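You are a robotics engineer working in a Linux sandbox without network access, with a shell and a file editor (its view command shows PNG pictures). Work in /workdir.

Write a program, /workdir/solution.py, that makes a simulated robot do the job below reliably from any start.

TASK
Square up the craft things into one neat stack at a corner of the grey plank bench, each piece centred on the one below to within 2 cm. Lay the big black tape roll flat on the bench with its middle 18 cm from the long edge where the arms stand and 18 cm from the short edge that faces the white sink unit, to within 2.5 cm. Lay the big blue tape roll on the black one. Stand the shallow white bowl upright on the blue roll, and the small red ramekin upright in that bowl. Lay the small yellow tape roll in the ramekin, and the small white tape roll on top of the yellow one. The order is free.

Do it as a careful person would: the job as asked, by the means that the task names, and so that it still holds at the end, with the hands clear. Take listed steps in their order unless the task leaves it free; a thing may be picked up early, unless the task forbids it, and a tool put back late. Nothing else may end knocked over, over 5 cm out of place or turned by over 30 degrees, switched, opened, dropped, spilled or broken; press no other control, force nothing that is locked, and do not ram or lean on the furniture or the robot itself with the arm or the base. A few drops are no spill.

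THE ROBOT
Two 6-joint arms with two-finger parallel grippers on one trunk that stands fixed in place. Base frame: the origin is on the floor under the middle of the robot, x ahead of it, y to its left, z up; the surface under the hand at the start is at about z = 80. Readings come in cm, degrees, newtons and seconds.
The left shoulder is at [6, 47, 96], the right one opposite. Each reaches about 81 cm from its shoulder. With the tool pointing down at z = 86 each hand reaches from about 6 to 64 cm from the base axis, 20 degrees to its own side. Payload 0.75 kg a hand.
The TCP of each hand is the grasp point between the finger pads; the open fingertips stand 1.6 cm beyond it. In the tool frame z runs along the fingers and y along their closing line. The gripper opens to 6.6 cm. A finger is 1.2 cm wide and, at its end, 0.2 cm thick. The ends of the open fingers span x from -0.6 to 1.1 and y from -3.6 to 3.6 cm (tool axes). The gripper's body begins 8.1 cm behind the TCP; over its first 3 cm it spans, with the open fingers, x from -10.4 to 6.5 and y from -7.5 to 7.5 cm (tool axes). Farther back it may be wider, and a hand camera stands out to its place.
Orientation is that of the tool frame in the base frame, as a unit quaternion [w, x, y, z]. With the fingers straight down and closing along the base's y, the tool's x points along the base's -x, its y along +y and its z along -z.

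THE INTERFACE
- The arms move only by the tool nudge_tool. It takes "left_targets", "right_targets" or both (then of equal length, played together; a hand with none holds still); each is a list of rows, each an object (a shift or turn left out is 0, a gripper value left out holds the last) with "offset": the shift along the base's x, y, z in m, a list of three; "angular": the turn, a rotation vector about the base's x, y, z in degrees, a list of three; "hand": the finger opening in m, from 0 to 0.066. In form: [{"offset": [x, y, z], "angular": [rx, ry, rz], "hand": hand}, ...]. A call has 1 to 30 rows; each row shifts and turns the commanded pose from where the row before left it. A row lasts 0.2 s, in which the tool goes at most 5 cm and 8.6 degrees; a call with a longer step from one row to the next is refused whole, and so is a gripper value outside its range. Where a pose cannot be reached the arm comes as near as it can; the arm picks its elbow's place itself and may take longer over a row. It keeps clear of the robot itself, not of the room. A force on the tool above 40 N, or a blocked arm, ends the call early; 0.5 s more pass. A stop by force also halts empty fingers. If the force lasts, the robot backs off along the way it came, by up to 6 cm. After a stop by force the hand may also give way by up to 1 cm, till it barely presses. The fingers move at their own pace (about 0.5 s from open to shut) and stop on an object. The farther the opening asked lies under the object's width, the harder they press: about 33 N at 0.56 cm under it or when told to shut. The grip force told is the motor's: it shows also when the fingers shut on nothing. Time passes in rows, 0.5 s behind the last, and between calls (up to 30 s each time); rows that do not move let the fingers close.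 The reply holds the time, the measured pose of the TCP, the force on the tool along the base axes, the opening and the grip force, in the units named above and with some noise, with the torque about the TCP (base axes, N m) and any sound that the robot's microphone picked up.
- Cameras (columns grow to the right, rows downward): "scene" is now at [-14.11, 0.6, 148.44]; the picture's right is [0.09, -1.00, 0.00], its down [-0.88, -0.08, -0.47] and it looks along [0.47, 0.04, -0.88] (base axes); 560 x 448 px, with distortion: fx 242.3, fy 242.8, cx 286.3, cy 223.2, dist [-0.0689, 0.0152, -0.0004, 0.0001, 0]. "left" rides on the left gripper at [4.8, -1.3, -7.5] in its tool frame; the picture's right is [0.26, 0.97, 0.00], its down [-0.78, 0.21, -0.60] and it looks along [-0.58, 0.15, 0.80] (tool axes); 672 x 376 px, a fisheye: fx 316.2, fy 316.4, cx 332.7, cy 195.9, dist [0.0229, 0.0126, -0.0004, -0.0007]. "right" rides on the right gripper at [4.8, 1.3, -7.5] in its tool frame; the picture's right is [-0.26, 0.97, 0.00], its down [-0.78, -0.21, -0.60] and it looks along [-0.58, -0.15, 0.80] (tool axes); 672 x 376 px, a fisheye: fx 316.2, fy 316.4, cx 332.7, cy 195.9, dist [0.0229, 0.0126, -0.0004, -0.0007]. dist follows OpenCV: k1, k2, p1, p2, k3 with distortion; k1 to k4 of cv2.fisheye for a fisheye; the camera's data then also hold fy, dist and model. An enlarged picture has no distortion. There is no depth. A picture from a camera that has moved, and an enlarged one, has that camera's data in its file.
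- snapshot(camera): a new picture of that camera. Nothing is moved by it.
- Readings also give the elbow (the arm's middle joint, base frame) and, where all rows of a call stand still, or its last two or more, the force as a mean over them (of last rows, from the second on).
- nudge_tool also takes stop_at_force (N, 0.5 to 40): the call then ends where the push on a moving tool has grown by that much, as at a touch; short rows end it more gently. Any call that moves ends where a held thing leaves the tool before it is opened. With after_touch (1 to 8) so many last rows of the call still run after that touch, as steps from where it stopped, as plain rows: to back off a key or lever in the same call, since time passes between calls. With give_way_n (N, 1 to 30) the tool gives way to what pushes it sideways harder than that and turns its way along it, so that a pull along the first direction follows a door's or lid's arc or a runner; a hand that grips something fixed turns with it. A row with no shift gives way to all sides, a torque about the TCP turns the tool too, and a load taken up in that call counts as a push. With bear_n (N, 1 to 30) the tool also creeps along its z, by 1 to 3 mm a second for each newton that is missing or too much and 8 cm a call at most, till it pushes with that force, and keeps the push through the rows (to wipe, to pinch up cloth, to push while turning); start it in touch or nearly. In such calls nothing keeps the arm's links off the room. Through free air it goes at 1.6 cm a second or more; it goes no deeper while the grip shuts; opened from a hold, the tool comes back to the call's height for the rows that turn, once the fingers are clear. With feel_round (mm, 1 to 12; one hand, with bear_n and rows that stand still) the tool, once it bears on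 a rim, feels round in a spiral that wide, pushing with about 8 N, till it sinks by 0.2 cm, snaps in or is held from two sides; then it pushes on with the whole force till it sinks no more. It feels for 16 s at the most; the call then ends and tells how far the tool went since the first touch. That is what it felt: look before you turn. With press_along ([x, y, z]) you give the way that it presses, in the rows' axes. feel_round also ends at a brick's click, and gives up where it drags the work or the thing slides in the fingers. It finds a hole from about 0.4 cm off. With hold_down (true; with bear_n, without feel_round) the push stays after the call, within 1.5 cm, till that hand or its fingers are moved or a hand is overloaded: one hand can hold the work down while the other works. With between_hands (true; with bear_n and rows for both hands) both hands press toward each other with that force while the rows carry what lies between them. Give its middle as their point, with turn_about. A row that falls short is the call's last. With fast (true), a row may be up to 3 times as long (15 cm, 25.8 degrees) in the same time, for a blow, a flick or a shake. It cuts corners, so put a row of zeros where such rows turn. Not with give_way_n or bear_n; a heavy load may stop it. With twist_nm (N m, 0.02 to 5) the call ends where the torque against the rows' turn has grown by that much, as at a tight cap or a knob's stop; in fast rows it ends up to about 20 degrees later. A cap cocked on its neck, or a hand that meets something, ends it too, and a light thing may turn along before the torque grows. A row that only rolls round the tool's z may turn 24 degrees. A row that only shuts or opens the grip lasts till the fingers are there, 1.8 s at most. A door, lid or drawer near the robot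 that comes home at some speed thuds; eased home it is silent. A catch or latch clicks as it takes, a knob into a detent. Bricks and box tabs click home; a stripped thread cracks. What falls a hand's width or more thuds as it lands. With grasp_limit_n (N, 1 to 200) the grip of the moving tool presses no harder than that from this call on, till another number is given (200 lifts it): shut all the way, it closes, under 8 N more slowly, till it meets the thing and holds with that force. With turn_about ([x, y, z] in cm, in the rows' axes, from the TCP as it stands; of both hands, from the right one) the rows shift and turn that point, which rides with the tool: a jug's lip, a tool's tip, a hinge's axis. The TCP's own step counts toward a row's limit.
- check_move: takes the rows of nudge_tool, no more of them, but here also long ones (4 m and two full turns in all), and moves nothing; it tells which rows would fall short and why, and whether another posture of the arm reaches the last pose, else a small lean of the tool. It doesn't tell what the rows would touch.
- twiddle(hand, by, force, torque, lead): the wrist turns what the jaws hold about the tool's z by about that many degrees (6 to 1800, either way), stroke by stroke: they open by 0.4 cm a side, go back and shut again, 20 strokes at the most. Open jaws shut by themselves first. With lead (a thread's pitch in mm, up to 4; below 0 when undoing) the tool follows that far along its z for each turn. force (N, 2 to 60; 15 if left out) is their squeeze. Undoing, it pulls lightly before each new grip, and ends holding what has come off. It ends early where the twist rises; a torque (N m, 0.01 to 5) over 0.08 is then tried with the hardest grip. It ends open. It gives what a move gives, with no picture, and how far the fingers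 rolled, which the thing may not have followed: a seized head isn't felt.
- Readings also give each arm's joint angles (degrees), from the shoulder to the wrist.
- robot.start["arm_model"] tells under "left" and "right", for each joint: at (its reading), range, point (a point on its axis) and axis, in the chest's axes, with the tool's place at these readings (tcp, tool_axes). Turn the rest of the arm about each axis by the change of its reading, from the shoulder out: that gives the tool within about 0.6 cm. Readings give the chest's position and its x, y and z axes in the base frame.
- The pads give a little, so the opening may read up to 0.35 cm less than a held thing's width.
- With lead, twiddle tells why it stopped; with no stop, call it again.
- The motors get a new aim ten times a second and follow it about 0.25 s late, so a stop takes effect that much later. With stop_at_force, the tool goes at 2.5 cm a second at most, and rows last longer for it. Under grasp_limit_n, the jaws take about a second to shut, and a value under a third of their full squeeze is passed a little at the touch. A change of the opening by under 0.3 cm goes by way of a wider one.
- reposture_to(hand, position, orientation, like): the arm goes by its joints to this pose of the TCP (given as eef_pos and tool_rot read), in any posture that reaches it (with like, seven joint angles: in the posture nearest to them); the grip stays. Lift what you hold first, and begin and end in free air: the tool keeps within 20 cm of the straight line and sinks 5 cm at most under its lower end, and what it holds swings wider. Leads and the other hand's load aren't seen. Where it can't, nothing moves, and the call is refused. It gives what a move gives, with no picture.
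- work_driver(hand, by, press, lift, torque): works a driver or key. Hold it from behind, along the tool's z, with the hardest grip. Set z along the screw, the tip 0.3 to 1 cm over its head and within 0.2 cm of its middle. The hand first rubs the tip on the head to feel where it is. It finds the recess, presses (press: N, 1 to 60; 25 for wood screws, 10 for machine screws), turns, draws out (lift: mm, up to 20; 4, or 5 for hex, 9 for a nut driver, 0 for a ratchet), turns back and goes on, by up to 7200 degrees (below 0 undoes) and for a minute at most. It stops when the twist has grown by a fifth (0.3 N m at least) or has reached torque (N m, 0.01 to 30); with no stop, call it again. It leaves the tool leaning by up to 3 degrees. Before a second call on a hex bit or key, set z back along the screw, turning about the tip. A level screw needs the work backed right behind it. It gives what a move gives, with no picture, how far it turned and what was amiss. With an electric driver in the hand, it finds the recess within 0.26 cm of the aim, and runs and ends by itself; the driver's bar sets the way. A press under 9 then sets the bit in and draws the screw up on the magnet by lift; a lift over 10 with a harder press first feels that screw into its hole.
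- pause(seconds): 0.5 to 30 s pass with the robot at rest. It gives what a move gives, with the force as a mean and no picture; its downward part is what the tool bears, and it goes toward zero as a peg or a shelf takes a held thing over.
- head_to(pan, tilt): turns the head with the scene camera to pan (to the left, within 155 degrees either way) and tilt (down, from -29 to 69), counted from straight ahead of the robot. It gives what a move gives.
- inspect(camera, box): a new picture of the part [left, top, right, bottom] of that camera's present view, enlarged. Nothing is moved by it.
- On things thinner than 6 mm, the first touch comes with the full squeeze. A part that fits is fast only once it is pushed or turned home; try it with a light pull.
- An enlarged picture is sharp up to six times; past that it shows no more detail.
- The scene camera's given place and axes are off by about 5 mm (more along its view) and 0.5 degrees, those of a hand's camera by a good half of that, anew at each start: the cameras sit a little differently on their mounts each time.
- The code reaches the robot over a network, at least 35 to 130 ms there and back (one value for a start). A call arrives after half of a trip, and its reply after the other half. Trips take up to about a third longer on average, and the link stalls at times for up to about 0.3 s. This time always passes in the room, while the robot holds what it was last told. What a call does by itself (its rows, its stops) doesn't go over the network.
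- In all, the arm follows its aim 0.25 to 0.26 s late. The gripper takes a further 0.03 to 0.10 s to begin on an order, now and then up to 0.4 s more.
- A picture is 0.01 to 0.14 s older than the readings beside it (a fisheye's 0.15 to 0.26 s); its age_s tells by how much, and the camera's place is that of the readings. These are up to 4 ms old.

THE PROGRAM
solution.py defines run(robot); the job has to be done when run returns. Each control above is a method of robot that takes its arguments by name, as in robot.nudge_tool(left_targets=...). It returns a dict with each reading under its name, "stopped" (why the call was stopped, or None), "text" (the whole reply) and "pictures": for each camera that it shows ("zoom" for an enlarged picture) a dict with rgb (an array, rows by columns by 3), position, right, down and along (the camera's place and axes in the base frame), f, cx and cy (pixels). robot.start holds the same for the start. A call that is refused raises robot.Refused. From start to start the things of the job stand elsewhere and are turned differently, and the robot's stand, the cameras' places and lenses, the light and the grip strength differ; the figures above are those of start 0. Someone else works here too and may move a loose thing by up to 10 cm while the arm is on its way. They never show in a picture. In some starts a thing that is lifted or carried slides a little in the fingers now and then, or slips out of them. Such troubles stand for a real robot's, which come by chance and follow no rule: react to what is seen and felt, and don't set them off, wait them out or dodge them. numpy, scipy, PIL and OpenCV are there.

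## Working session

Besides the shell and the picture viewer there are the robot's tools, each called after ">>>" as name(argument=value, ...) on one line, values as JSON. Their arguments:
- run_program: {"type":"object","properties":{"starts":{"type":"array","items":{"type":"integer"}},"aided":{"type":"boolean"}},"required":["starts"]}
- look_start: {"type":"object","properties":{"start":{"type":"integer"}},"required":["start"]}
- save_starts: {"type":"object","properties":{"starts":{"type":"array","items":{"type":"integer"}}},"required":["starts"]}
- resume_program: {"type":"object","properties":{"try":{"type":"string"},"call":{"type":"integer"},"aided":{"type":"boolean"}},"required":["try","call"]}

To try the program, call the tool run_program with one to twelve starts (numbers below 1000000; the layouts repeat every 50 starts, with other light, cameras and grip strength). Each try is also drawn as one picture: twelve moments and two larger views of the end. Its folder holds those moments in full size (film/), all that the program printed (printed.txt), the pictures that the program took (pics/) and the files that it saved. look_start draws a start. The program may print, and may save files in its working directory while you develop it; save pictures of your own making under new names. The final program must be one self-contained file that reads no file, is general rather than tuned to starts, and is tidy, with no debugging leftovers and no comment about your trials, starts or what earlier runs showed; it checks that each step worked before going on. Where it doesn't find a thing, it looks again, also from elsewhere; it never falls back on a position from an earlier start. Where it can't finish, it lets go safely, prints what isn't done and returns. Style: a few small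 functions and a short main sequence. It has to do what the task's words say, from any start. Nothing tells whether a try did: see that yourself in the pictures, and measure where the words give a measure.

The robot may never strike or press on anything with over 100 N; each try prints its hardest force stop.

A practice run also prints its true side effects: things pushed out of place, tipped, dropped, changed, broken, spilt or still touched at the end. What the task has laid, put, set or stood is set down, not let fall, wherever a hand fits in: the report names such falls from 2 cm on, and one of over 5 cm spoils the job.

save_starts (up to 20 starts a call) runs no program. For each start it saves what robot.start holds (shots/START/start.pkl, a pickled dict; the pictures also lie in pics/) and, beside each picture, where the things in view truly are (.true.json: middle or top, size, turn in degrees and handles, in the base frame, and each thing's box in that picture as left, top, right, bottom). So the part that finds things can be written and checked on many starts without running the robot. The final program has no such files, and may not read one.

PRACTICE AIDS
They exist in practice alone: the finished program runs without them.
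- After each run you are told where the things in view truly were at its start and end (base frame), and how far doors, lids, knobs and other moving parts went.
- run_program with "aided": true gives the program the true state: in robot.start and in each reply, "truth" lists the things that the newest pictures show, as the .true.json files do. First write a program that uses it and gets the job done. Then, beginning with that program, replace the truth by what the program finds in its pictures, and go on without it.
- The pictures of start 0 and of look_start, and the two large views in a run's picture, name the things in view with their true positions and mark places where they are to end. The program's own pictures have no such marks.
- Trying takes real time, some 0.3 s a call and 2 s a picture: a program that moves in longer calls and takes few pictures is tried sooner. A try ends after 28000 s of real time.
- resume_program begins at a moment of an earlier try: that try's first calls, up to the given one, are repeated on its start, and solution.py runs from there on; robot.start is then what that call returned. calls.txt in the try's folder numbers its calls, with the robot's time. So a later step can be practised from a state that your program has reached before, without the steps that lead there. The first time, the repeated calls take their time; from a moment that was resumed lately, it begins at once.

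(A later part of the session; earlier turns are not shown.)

```bash
cd /workdir && grep -v '^ *[0-9]* *c[0-9]' runs/017_start11/log.txt | sed -n '1,200p' | grep -v "survey zoom \['\(white\|yellow\)" | cut -c1-190 | head -70
```

```text
 128    #0 survey zoom ['black roll'] d [-3.07  0.45  3.49] up [-0.01 -0.  ] q 0.71/1.00 FAIL
 128    #1 survey zoom ['black roll'] d [-2.41 -0.52  2.17] up [0.07 0.02] q 0.34/1.00 FAIL
 128    #2 survey zoom ['black roll'] d [-1.88  0.09  0.36] up [0.03 0.05] q 0.24/1.00 FAIL
 128    #3 survey zoom ['black roll'] d [ 0.88 -0.04 -0.49] up [ 0.04 -0.05] q 0.25/1.00 FAIL
 128    #4 survey zoom ['black roll'] d [-3.07  0.45  3.48] up [-0.01 -0.  ] q 0.71/1.00 FAIL
 128    #5 survey zoom ['black roll'] d [ 0.15 -0.25  0.23] up [0.08 0.02] q 0.28/1.00 FAIL
 128    #6 survey zoom ['black roll'] d [-1.83 -0.32 -0.39] up [-0.15 -0.14] q 0.25/1.00 FAIL
 128    #7 survey zoom ['black roll'] d [ 0.52 -0.18 -0.25] up [ 0.04 -0.06] q 0.23/1.00 FAIL
 128    #8 survey zoom ['black roll'] d [-1.46  0.05  1.48] up [-0.01 -0.  ] q 0.71/1.00 
 128    #9 survey zoom ['black roll'] d [ 3.31 -0.35 -3.98] up [-0.01 -0.  ] q 0.71/1.00 FAIL
 128    #10 survey zoom ['black roll'] d [-0.74 -0.01  0.29] up [-0.63 -0.29] q 0.25/1.00 FAIL
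 128    #11 survey zoom ['black roll'] d [-0.26  0.11  0.31] up [ 0.07 -0.14] q 0.23/1.00 FAIL
 128    #12 survey zoom ['blue roll'] d [-4.71  0.81  5.37] up [-0.01 -0.  ] q 0.91/1.00 FAIL
 128    #13 survey zoom ['blue roll'] d [-0.73 -0.21  0.12] up [0.09 0.07] q 0.18/1.00 FAIL
 128    #14 survey zoom ['blue roll'] d [-0.53  0.32  0.91] up [0.11 0.05] q 0.18/1.00 FAIL
 128    #15 survey zoom ['blue roll'] d [-0.39 -0.31 -0.05] up [0.14 0.02] q 0.18/1.00 FAIL
 128    #16 survey zoom ['blue roll'] d [-0.71  0.01  0.57] up [-0.01 -0.  ] q 0.91/1.00 
 128    #17 survey zoom ['bowl'] d [ 1.34  0.32 -2.25] up [ 0.08 -0.05] q 0.30/1.00 FAIL
 128    #18 survey zoom ['bowl'] d [-0.24  0.48 -0.23] up [ 0.04 -0.06] q 0.25/1.00 FAIL
 128    #19 survey zoom ['bowl'] d [-0.6   0.26 -1.26] up [ 0.06 -0.03] q 0.35/1.00 FAIL
 128    #20 survey zoom ['bowl'] d [ 1.95  0.15 -0.24] up [ 0.1  -0.04] q 0.32/1.00 FAIL
 128    #21 survey zoom ['bowl'] d [1.93 2.15 2.04] up [ 0.06 -0.03] q 0.37/1.00 FAIL
 128    #22 survey zoom ['bowl'] d [-0.18  0.17 -0.02] up [-0.09 -0.04] q 0.33/1.00 FAIL
 128    #23 survey zoom ['bowl'] d [-1.07 -0.55 -0.06] up [-0.14  0.1 ] q 0.35/1.00 FAIL
 128    #24 survey zoom ['bowl'] d [-0.51  1.92  1.26] up [-0.2   0.26] q 0.24/1.00 FAIL
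 128    #25 survey zoom ['bowl'] d [-1.26 -0.57  1.46] up [-0.39  0.63] q 0.52/1.00 FAIL
 128    #26 survey zoom ['bowl'] d [-0.35  0.12  0.07] up [-0.6  -0.06] q 0.36/1.00 FAIL
 128    #27 survey zoom ['bowl'] d [ 0.09 -0.43  0.51] up [-0.42 -0.53] q 0.35/1.00 FAIL
 128    #28 survey zoom ['bowl'] d [-0.2   0.27 -0.38] up [-0.2   0.19] q 0.32/1.00 FAIL
 128    #29 survey zoom ['ramekin'] d [-1.28 -0.12  0.97] up [-0.01 -0.01] q 1.00/1.00 
 128    #34 survey zoom ['ramekin'] d [-0.03 -0.06  0.03] up [-0.01 -0.01] q 1.00/1.00 
 128    #35 survey zoom ['bowl'] d [-0.07  0.48 -0.57] up [-0.05 -0.02] q 0.32/1.00 FAIL
 128    #36 survey zoom ['bowl'] d [-0.48  0.16  0.16] up [-0.01 -0.04] q 0.31/1.00 FAIL
 128    #37 survey zoom ['bowl'] d [ 0.04  0.22 -0.98] up [0.08 0.01] q 0.19/1.00 FAIL
 128    #38 survey zoom ['bowl'] d [1.36 0.16 0.84] up [ 0.04 -0.01] q 0.33/1.00 FAIL
 128    #39 survey zoom ['bowl'] d [-0.36  1.53  1.07] up [-0.14  0.17] q 0.35/1.00 FAIL
 128    #40 survey zoom ['bowl'] d [-0.02 -0.51 -1.15] up [0.08 0.09] q 0.36/1.00 FAIL
 128    #41 survey zoom ['bowl'] d [-0.29  0.18  1.15] up [-0.23 -0.18] q 0.38/1.00 FAIL
 128    #42 survey zoom ['bowl'] d [-0.37  0.65  1.03] up [-0.14  0.19] q 0.32/1.00 FAIL
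 128    #43 survey zoom ['bowl'] d [ 0.91 -0.25 -1.32] up [-0.36  0.7 ] q 0.90/1.00 
 128    #44 survey zoom ['blue roll'] d [-3.84  0.47  4.4 ] up [-0.01 -0.  ] q 0.91/1.00 FAIL
 128    #45 survey zoom ['blue roll'] d [-1.33  0.14  0.65] up [0.11 0.  ] q 0.18/1.00 FAIL
 128    #46 survey zoom ['blue roll'] d [-0.06  0.75  0.31] up [0.11 0.05] q 0.18/1.00 FAIL
 128    #47 survey zoom ['blue roll'] d [-0.42 -0.62  0.12] up [-0.   -0.02] q 0.16/1.00 FAIL
 128    #48 survey zoom ['blue roll'] d [ 0.16  0.07 -0.39] up [-0.01 -0.  ] q 0.91/1.00 
 128    #49 survey foot ['black roll'] d [-0.56  0.34 -0.  ] up [ 0. -0.] q 0.56/1.00 
 128 built 2 goal [39.02 -5.77 80.  ] whi[ 52.6 -19.1  81.9] yel[36.2 25.8 81.9] ram[64.6  8.6 84.6] bow[33.9  4.  86.6]~52 blu[39.6 -6.1 87.3] bla[39.1 -5.7 84.8]
 128 MOVE bowl left cost 1.7 [1, 10] yaw -57 -13 to [39.65 -6.05 91.6 ] 0.0s
 164    #50 pick hand ['bowl'] d [-0.9   0.93 -0.2 ] up [-0.36  0.7 ] q 0.44/0.46 
 168    #51 pick hand ['bowl'] d [0.1  0.01 0.01] up [-0.35  0.69] q 0.47/0.48 
 174   picked, shift [ 0.8  -0.99  0.23] twist [-0.22 -0.29  0.2 ] opening 0.34
 181    #52 place zoom ['bowl'] d [-0.71  0.18 -0.44] up [0.04 0.02] q 0.90/1.00 
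 181    #53 place foot ['blue roll'] d [ 0.05 -0.03 -0.01] up [-0.  0.] q 0.93/1.00 
 183    #54 place zoom ['bowl'] d [ 0.01 -0.02 -0.01] up [-0.  0.] q 0.91/1.00 
 186   placed, shift [ 0.07 -0.84 -0.38] twist [-1.09  1.95  0.22] miss [ 0.21 -0.31  0.25]
 193    #57 survey zoom ['ramekin'] d [-0.04 -0.02  0.03] up [-0.01 -0.01] q 1.00/1.00 
 193    #58 survey zoom ['bowl'] d [ 0.32 -0.34 -0.12] up [-0.01 -0.  ] q 0.95/1.00 
 193    #59 survey foot ['blue roll'] d [ 0.07 -0.03 -0.01] up [-0.    0.01] q 0.93/1.00 
 193    #60 survey foot ['black roll'] d [ 0.   -0.01 -0.  ] up [-0. -0.] q 0.63/1.00 
 193 built 3 goal [39.02 -5.77 80.  ] whi[ 52.6 -19.2  81.9] yel[36.2 25.8 81.9] ram[64.6  8.6 84.6] bow[39.9 -6.4 91.6] blu[39.7 -6.1 87.3] bla[39.1 -5.7 84.8]
 193 MOVE ramekin left cost 5.6 [1, 35] yaw -18 -73 to [39.87 -6.38 92.4 ] 0.0s
 201    #61 pick hand ['ramekin'] d [-0.16  0.02  0.28] up [-0. -0.] q 0.81/0.81 
 204    #62 pick hand ['ramekin'] d [ 0.04  0.01 -0.07] up [0. 0.] q 0.46/0.46 
 210   picked, shift [ 0.91 -1.04  0.06] twist [ 0.27 -0.04  0.  ] opening 0.68
 217    #63 place zoom ['ramekin'] d [-0.26  0.76 -0.15] up [-0.07  0.03] q 0.75/1.00 
 217    #64 place foot ['blue roll'] d [-0.01  0.   -0.02] up [-0.  0.] q 0.93/1.00 
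 221    #65 place zoom ['ramekin'] d [ 0.38 -0.11 -0.39] up [-0.01  0.01] q 0.72/1.00 
 227   placed, shift [ 1.07 -0.41 -0.23] twist [-2.03 -4.43 -0.  ] miss [-0.25  0.01 -0.09]
 234    #68 survey zoom ['ramekin'] d [-0.22  0.23 -0.75] up [-0.02  0.01] q 0.75/1.00 
 234    #69 survey zoom ['bowl'] d [ 0.09 -0.01 -0.1 ] up [-0.01 -0.  ] q 0.93/1.00 
```

View /workdir/runs/017_start11/film.png

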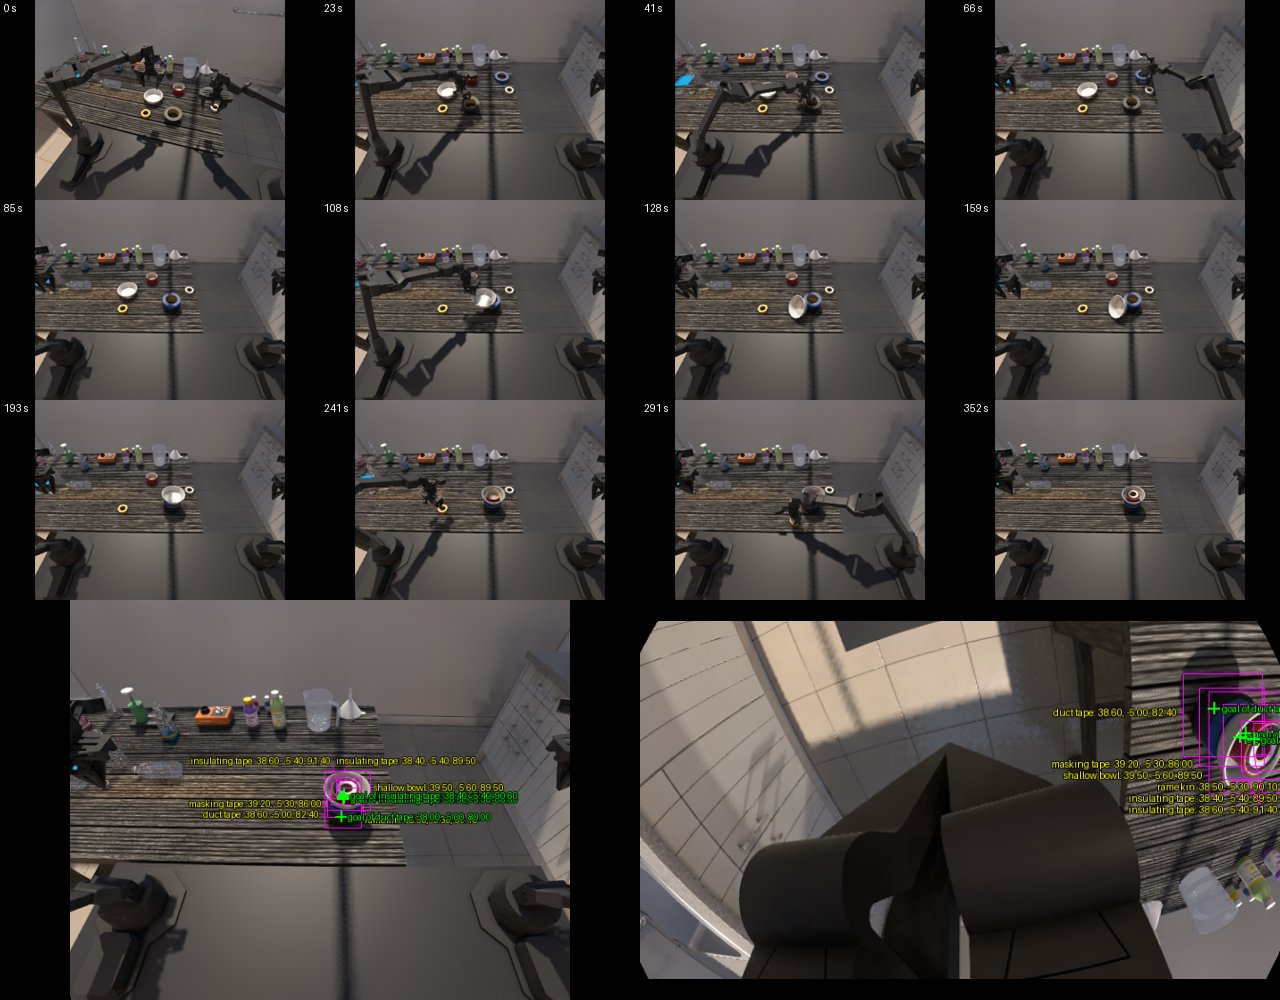

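>>> run_program(starts=[201,203,204,220,221,222,223,226,227,228,229,230])

```text
start 201: the program ran to its end; ended at 300 s after 232 calls; force stops 0; side effects: none; picture: runs/018_start201/film.png
truly, at the start (base frame, cm): duct tape middle [42.4, 6.1, 82.4], turned -179.0 degrees; bench top top [62.5, 62.0, 80.0], turned -90.0 degrees; masking tape middle [57.5, -11.1, 81.2], turned -41.0 degrees; shallow bowl middle [55.2, 22.2, 82.2], turned 80.0 degrees; ramekin middle [63.7, 4.5, 82.3], turned -46.0 degrees; dish top [55.2, 22.2, 80.5], turned 80.0 degrees; insulating tape middle [23.7, 20.8, 80.9], turned -113.0 degrees; insulating tape middle [38.1, -12.4, 80.9], turned 172.0 degrees
truly, at the end (base frame, cm): duct tape middle [38.7, -0.2, 82.4], turned -170.0 degrees; bench top top [62.5, 62.0, 80.0], turned -90.0 degrees; masking tape middle [38.6, 0.1, 86.0], turned 13.0 degrees; shallow bowl middle [38.8, -0.1, 89.5], turned 72.0 degrees; ramekin middle [38.5, -0.4, 90.1], turned -104.0 degrees; dish top [38.8, -0.1, 87.8], turned 72.0 degrees; insulating tape middle [38.4, -0.3, 89.5], turned -115.0 degrees; ramekin top [38.5, -0.4, 88.6], turned -104.0 degrees; insulating tape middle [38.3, -0.4, 91.4], turned 148.0 degrees
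truly, parts that move: air pump dial turns from 0 (shut) to 90 (open) degrees: 0 at the start, 0 to 0 on the way, 0 at the end
Trying again: the blue roll is not where it was.
The stack is done.
blaL10 bluR20 bluR30 whiR0* bowL10 ramL45 yelL10 whiR10

start 203: the program ran to its end; ended at 407 s after 226 calls; force stops 0; side effects: none; picture: runs/018_start203/film.png
truly, at the start (base frame, cm): duct tape middle [32.4, -2.3, 82.4], turned -9.0 degrees; bench top top [62.5, 47.0, 80.0], turned -90.0 degrees; masking tape middle [58.3, -23.3, 81.2], turned 161.0 degrees; shallow bowl middle [57.3, 9.1, 82.2], turned -16.0 degrees; ramekin middle [63.5, -7.9, 82.3], turned -76.0 degrees; dish top [57.3, 9.1, 80.5], turned -16.0 degrees; insulating tape middle [42.9, 15.6, 80.9], turned 112.0 degrees; insulating tape middle [28.3, -29.9, 80.9], turned -177.0 degrees
truly, at the end (base frame, cm): duct tape middle [38.7, -15.0, 82.4], turned -30.0 degrees; bench top top [62.5, 47.0, 80.0], turned -90.0 degrees; masking tape middle [38.5, -15.1, 86.0], turned 177.0 degrees; shallow bowl middle [39.0, -15.3, 89.5], turned -14.0 degrees; ramekin middle [38.6, -15.0, 90.1], turned -42.0 degrees; dish top [39.0, -15.3, 87.8], turned -14.0 degrees; insulating tape middle [38.8, -14.5, 89.5], turned 48.0 degrees; ramekin top [38.6, -15.0, 88.6], turned -42.0 degrees; insulating tape middle [39.1, -14.6, 91.4], turned -137.0 degrees
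truly, parts that move: air pump dial turns from 0 (shut) to 90 (open) degrees: 0 at the start, 0 to 0 on the way, 0 at the end
Trying again: the yellow roll was not found.
The stack is done.
blaR0 bluR10 bowL35 ramR40 yelL0* yelR0 whiR0

start 204: the program ran to its end; ended at 239 s after 179 calls; force stops 0; side effects: none; picture: runs/018_start204/film.png
truly, at the start (base frame, cm): duct tape middle [36.0, 14.0, 82.4], turned -90.0 degrees; bench top top [62.5, 62.0, 80.0], turned -90.0 degrees; masking tape middle [55.2, -10.3, 81.2], turned 88.0 degrees; shallow bowl middle [64.1, 24.3, 82.2], turned 53.0 degrees; ramekin middle [57.5, 4.6, 82.3], turned -112.0 degrees; dish top [64.1, 24.3, 80.5], turned 53.0 degrees; insulating tape middle [31.5, 30.4, 80.9], turned 9.0 degrees; ramekin top [57.5, 4.6, 80.8], turned -112.0 degrees; insulating tape middle [38.4, -14.4, 80.9], turned 161.0 degrees
truly, at the end (base frame, cm): duct tape middle [38.5, 0.2, 82.4], turned -84.0 degrees; bench top top [62.5, 62.0, 80.0], turned -90.0 degrees; masking tape middle [38.3, 0.1, 86.0], turned 126.0 degrees; shallow bowl middle [38.7, 0.1, 89.5], turned 2.0 degrees; ramekin middle [38.3, 0.2, 90.1], turned -156.0 degrees; dish top [38.7, 0.1, 87.8], turned 2.0 degrees; insulating tape middle [38.1, 0.3, 89.5], turned -14.0 degrees; ramekin top [38.3, 0.2, 88.6], turned -156.0 degrees; insulating tape middle [38.2, 0.2, 91.4], turned 173.0 degrees
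truly, parts that move: air pump dial turns from 0 (shut) to 90 (open) degrees: 0 at the start, 0 to 0 on the way, 0 at the end
The stack is done.
blaL5 bluR15 bowL10 ramL30 yelL10 whiR10

start 220: the program ran to its end; ended at 284 s after 206 calls; force stops 0; side effects: none; picture: runs/018_start220/film.png
truly, at the start (base frame, cm): duct tape middle [30.3, -3.0, 82.4], turned 170.0 degrees; bench top top [62.5, 52.0, 80.0], turned -90.0 degrees; masking tape middle [62.6, -18.5, 81.2], turned 91.0 degrees; shallow bowl middle [52.0, 15.3, 82.2], turned -12.0 degrees; ramekin middle [57.4, -3.4, 82.3], turned -134.0 degrees; dish top [52.0, 15.3, 80.5], turned -12.0 degrees; insulating tape middle [37.0, 24.0, 80.9], turned -118.0 degrees; ramekin top [57.4, -3.4, 80.8], turned -134.0 degrees; insulating tape middle [33.1, -23.6, 80.9], turned 12.0 degrees
truly, at the end (base frame, cm): duct tape middle [38.6, -9.9, 82.4], turned 156.0 degrees; bench top top [62.5, 52.0, 80.0], turned -90.0 degrees; masking tape middle [38.5, -9.8, 86.0], turned 140.0 degrees; shallow bowl middle [38.7, -10.1, 89.5], turned 7.0 degrees; ramekin middle [38.3, -10.1, 90.1], turned -92.0 degrees; dish top [38.7, -10.1, 87.8], turned 7.0 degrees; insulating tape middle [38.6, -10.0, 89.5], turned 166.0 degrees; ramekin top [38.3, -10.1, 88.6], turned -92.0 degrees; insulating tape middle [38.4, -10.2, 91.4], turned 34.0 degrees
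truly, parts that move: air pump dial turns from 0 (shut) to 90 (open) degrees: 0 at the start, 0 to 0 on the way, 0 at the end
The stack is done.
blaR0 bluR20 bowL20 ramR30 yelL0* yelR0 whiR5

start 221: the program ran to its end; ended at 267 s after 193 calls; force stops 0; side effects: none; picture: runs/018_start221/film.png
truly, at the start (base frame, cm): duct tape middle [36.0, -1.0, 82.4], turned -90.0 degrees; masking tape middle [58.2, -26.9, 81.2], turned 87.0 degrees; shallow bowl middle [60.7, 9.9, 82.2], turned 117.0 degrees; ramekin middle [65.9, -11.8, 82.3], turned -23.0 degrees; dish top [60.7, 9.9, 80.5], turned 117.0 degrees; insulating tape middle [38.0, 14.1, 80.9], turned 168.0 degrees; insulating tape middle [30.0, -29.5, 80.9], turned -149.0 degrees
truly, at the end (base frame, cm): duct tape middle [38.6, -15.0, 82.4], turned -107.0 degrees; bench top top [62.5, 47.0, 80.0], turned -90.0 degrees; masking tape middle [38.5, -15.0, 86.0], turned 121.0 degrees; shallow bowl middle [38.7, -15.2, 89.5], turned 118.0 degrees; ramekin middle [38.6, -15.1, 90.1], turned 18.0 degrees; dish top [38.7, -15.2, 87.8], turned 118.0 degrees; insulating tape middle [38.7, -14.8, 89.5], turned 106.0 degrees; ramekin top [38.6, -15.1, 88.6], turned 18.0 degrees; insulating tape middle [38.6, -14.8, 91.4], turned -110.0 degrees
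truly, parts that move: air pump dial turns from 0 (shut) to 90 (open) degrees: 0 at the start, 0 to 0 on the way, 0 at the end
The stack is done.
blaR5 bluR5 bowL30 ramR40 yelL0* yelR0 whiR0

start 222: the program ran to its end; ended at 320 s after 233 calls; force stops 0; side effects: none; picture: runs/018_start222/film.png
truly, at the start (base frame, cm): duct tape middle [30.1, 6.6, 82.4], turned -138.0 degrees; bench top top [62.5, 57.0, 80.0], turned -90.0 degrees; masking tape middle [58.8, -13.3, 81.2], turned 2.0 degrees; shallow bowl middle [59.1, 24.5, 82.2], turned -92.0 degrees; ramekin middle [54.6, 8.3, 82.3], turned 64.0 degrees; dish top [59.1, 24.5, 80.5], turned -92.0 degrees; insulating tape middle [42.5, 32.8, 80.9], turned -21.0 degrees; ramekin top [54.6, 8.3, 80.8], turned 64.0 degrees; insulating tape middle [39.1, -19.4, 80.9], turned -166.0 degrees
truly, at the end (base frame, cm): duct tape middle [38.5, -4.9, 82.4], turned -149.0 degrees; bench top top [62.5, 57.0, 80.0], turned -90.0 degrees; masking tape middle [38.7, -4.9, 86.0], turned 52.0 degrees; shallow bowl middle [38.9, -4.9, 89.5], turned -96.0 degrees; ramekin middle [38.5, -4.7, 90.1], turned 59.0 degrees; dish top [38.9, -4.9, 87.8], turned -96.0 degrees; insulating tape middle [38.6, -4.6, 89.5], turned -154.0 degrees; ramekin top [38.5, -4.7, 88.6], turned 59.0 degrees; insulating tape middle [38.4, -4.6, 91.4], turned -156.0 degrees
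truly, parts that move: air pump dial turns from 0 (shut) to 90 (open) degrees: 0 at the start, 0 to 0 on the way, 0 at the end
Trying again: the black roll is not where it was.
The stack is done.
blaR10 blaR0 bluR20 bowL15 ramL25 yelL5* yelR5 whiR10

start 223: the program ran to its end; ended at 288 s after 208 calls; force stops 0; side effects: none; picture: runs/018_start223/film.png
truly, at the start (base frame, cm): duct tape middle [35.2, 1.2, 82.4], turned -171.0 degrees; bench top top [62.5, 57.0, 80.0], turned -90.0 degrees; masking tape middle [53.5, -14.9, 81.2], turned -90.0 degrees; shallow bowl middle [52.6, 24.8, 82.2], turned 175.0 degrees; ramekin middle [66.0, -9.2, 82.3], turned -8.0 degrees; dish top [52.6, 24.8, 80.5], turned 175.0 degrees; insulating tape middle [37.5, 30.8, 80.9], turned 94.0 degrees; insulating tape middle [30.1, -20.1, 80.9], turned -155.0 degrees
truly, at the end (base frame, cm): duct tape middle [38.6, -5.1, 82.4], turned -151.0 degrees; bench top top [62.5, 57.0, 80.0], turned -90.0 degrees; masking tape middle [38.5, -5.0, 86.0], turned -61.0 degrees; shallow bowl middle [38.9, -5.1, 89.5], turned -156.0 degrees; ramekin middle [38.6, -5.2, 90.1], turned 50.0 degrees; dish top [38.9, -5.1, 87.8], turned -156.0 degrees; insulating tape middle [38.8, -5.0, 89.5], turned -33.0 degrees; ramekin top [38.6, -5.2, 88.6], turned 50.0 degrees; insulating tape middle [38.5, -5.1, 91.4], turned -123.0 degrees
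truly, parts that move: air pump dial turns from 0 (shut) to 90 (open) degrees: 0 at the start, 0 to 0 on the way, 0 at the end
The stack is done.
blaR5 bluR10 bowL10 ramR40 yelL5* yelR5 whiR5

start 226: the program ran to its end; ended at 264 s after 193 calls; force stops 0; side effects: none; picture: runs/018_start226/film.png
truly, at the start (base frame, cm): duct tape middle [25.6, 15.5, 82.4], turned -43.0 degrees; bench top top [62.5, 62.0, 80.0], turned -90.0 degrees; masking tape middle [53.5, -9.9, 81.2], turned -90.0 degrees; shallow bowl middle [52.9, 21.5, 82.2], turned -90.0 degrees; ramekin middle [67.3, 12.6, 82.3], turned 55.0 degrees; dish top [52.9, 21.5, 80.5], turned -90.0 degrees; insulating tape middle [32.8, 31.5, 80.9], turned 150.0 degrees; insulating tape middle [35.3, -15.2, 80.9], turned -103.0 degrees
truly, at the end (base frame, cm): duct tape middle [38.7, 0.2, 82.4], turned -39.0 degrees; bench top top [62.5, 62.0, 80.0], turned -90.0 degrees; masking tape middle [38.6, 0.1, 86.0], turned -37.0 degrees; shallow bowl middle [38.7, 0.1, 89.5], turned -88.0 degrees; ramekin middle [37.9, 0.0, 90.1], turned -7.0 degrees; dish top [38.7, 0.1, 87.8], turned -88.0 degrees; insulating tape middle [37.9, 0.0, 89.5], turned 125.0 degrees; ramekin top [37.9, 0.0, 88.6], turned -7.0 degrees; insulating tape middle [37.8, 0.0, 91.4], turned -81.0 degrees
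truly, parts that move: air pump dial turns from 0 (shut) to 90 (open) degrees: 0 at the start, 0 to 0 on the way, 0 at the end
Trying again: the blue roll is not where it was.
The stack is done.
blaL10 bluR15 bluR30 bowL5 ramL40 yelL10 whiR10

start 227: the program ran to its end; ended at 314 s after 224 calls; force stops 0; side effects: none; picture: runs/018_start227/film.png
truly, at the start (base frame, cm): duct tape middle [36.0, 9.0, 82.4], turned -90.0 degrees; bench top top [62.5, 57.0, 80.0], turned -90.0 degrees; masking tape middle [58.6, -17.1, 81.2], turned -98.0 degrees; shallow bowl middle [52.9, 16.5, 82.2], turned -90.0 degrees; ramekin middle [50.1, 2.2, 82.3], turned -84.0 degrees; dish top [52.9, 16.5, 80.5], turned -90.0 degrees; insulating tape middle [46.2, 30.1, 80.9], turned -34.0 degrees; ramekin top [50.1, 2.2, 80.8], turned -84.0 degrees; insulating tape middle [33.1, -16.7, 80.9], turned 141.0 degrees
truly, at the end (base frame, cm): duct tape middle [38.7, -5.3, 82.4], turned -70.0 degrees; bench top top [62.5, 57.0, 80.0], turned -90.0 degrees; masking tape middle [38.6, -5.2, 86.0], turned -41.0 degrees; shallow bowl middle [38.6, -5.2, 89.5], turned -82.0 degrees; ramekin middle [38.5, -5.5, 90.1], turned -83.0 degrees; dish top [38.6, -5.2, 87.8], turned -82.0 degrees; insulating tape middle [38.6, -5.5, 89.5], turned -165.0 degrees; ramekin top [38.5, -5.5, 88.6], turned -83.0 degrees; insulating tape middle [38.3, -5.3, 91.4], turned -158.0 degrees
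truly, parts that move: air pump dial turns from 0 (shut) to 90 (open) degrees: 0 at the start, 0 to 0 on the way, 0 at the end
The stack is done.
blaL15 bluR15 whiR0* bowL15 ramL25 yelL5* yelR5 whiR5

start 228: the program ran to its end; ended at 346 s after 255 calls; force stops 0; side effects: none; picture: runs/018_start228/film.png
truly, at the start (base frame, cm): duct tape middle [34.7, -6.6, 82.4], turned 117.0 degrees; bench top top [62.5, 47.0, 80.0], turned -90.0 degrees; masking tape middle [55.5, -27.2, 81.2], turned 176.0 degrees; shallow bowl middle [55.8, 6.7, 82.2], turned -91.0 degrees; ramekin middle [62.8, -10.7, 82.3], turned -90.0 degrees; dish top [55.8, 6.7, 80.5], turned -91.0 degrees; insulating tape middle [36.9, 9.9, 80.9], turned -165.0 degrees; ramekin top [62.8, -10.7, 80.8], turned -90.0 degrees; insulating tape middle [38.1, -28.5, 80.9], turned -180.0 degrees
truly, at the end (base frame, cm): duct tape middle [38.6, -15.1, 82.4], turned 101.0 degrees; bench top top [62.5, 47.0, 80.0], turned -90.0 degrees; masking tape middle [38.5, -15.0, 86.0], turned -157.0 degrees; shallow bowl middle [38.7, -15.3, 89.5], turned -85.0 degrees; ramekin middle [38.2, -15.4, 90.1], turned -50.0 degrees; dish top [38.7, -15.3, 87.8], turned -85.0 degrees; insulating tape middle [38.3, -15.3, 89.5], turned -172.0 degrees; ramekin top [38.2, -15.4, 88.6], turned -50.0 degrees; insulating tape middle [38.2, -15.2, 91.4], turned -167.0 degrees
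truly, parts that move: air pump dial turns from 0 (shut) to 90 (open) degrees: 0 at the start, 0 to 0 on the way, 0 at the end
Trying again: the black roll is not where it was.
The stack is done.
blaR0 blaR10 bluR0 whiR0* bowL35 ramR30 yelL5* yelR5 whiR0

start 229: the program ran to its end; ended at 334 s after 229 calls; force stops 0; side effects: none; picture: runs/018_start229/film.png
truly, at the start (base frame, cm): duct tape middle [27.5, -7.5, 82.4], turned -10.0 degrees; bench top top [62.5, 47.0, 80.0], turned -90.0 degrees; masking tape middle [53.4, -23.9, 81.2], turned -178.0 degrees; shallow bowl middle [45.3, 5.2, 82.2], turned -81.0 degrees; ramekin middle [67.9, -11.9, 82.3], turned 13.0 degrees; dish top [45.3, 5.2, 80.5], turned -81.0 degrees; insulating tape middle [35.8, 21.5, 80.9], turned 137.0 degrees; insulating tape middle [36.7, -26.6, 80.9], turned 98.0 degrees
truly, at the end (base frame, cm): duct tape middle [38.6, -15.0, 82.4], turned -30.0 degrees; bench top top [62.5, 47.0, 80.0], turned -90.0 degrees; masking tape middle [38.9, -14.8, 86.0], turned -156.0 degrees; shallow bowl middle [39.1, -14.9, 89.5], turned -42.0 degrees; ramekin middle [38.8, -14.7, 90.1], turned 64.0 degrees; dish top [39.1, -14.9, 87.8], turned -42.0 degrees; insulating tape middle [38.8, -14.5, 89.5], turned 127.0 degrees; ramekin top [38.8, -14.7, 88.6], turned 64.0 degrees; insulating tape middle [38.8, -14.8, 91.4], turned 95.0 degrees
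The stack is done.
blaR0 bluR0 whiR0* bowR15 ramR40 yelL0* yelR5 whiR0

start 230: the program ran to its end; ended at 326 s after 238 calls; force stops 0; side effects: none; picture: runs/018_start230/film.png
truly, at the start (base frame, cm): duct tape middle [32.6, -3.3, 82.4], turned 76.0 degrees; bench top top [62.5, 52.0, 80.0], turned -90.0 degrees; masking tape middle [63.4, -20.8, 81.2], turned -12.0 degrees; shallow bowl middle [53.6, 14.3, 82.2], turned 171.0 degrees; ramekin middle [53.2, -6.7, 82.3], turned -59.0 degrees; dish top [53.6, 14.3, 80.5], turned 171.0 degrees; insulating tape middle [31.0, 25.9, 80.9], turned -111.0 degrees; ramekin top [53.2, -6.7, 80.8], turned -59.0 degrees; insulating tape middle [37.6, -23.1, 80.9], turned 2.0 degrees
truly, at the end (base frame, cm): duct tape middle [38.3, -10.0, 82.4], turned 62.0 degrees; bench top top [62.5, 52.0, 80.0], turned -90.0 degrees; masking tape middle [38.2, -9.9, 86.0], turned 42.0 degrees; shallow bowl middle [38.7, -10.0, 89.5], turned -165.0 degrees; ramekin middle [38.4, -9.7, 90.1], turned -41.0 degrees; dish top [38.7, -10.0, 87.8], turned -165.0 degrees; insulating tape middle [38.0, -9.1, 89.5], turned -159.0 degrees; ramekin top [38.4, -9.7, 88.6], turned -41.0 degrees; insulating tape middle [38.6, -9.4, 91.4], turned -14.0 degrees
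truly, parts that move: air pump dial turns from 0 (shut) to 90 (open) degrees: 0 at the start, 0 to 0 on the way, 0 at the end
The stack is done.
blaR0 bluR20 whiR0* bowL20 ramR20 yelL0* yelR15 whiR0
```

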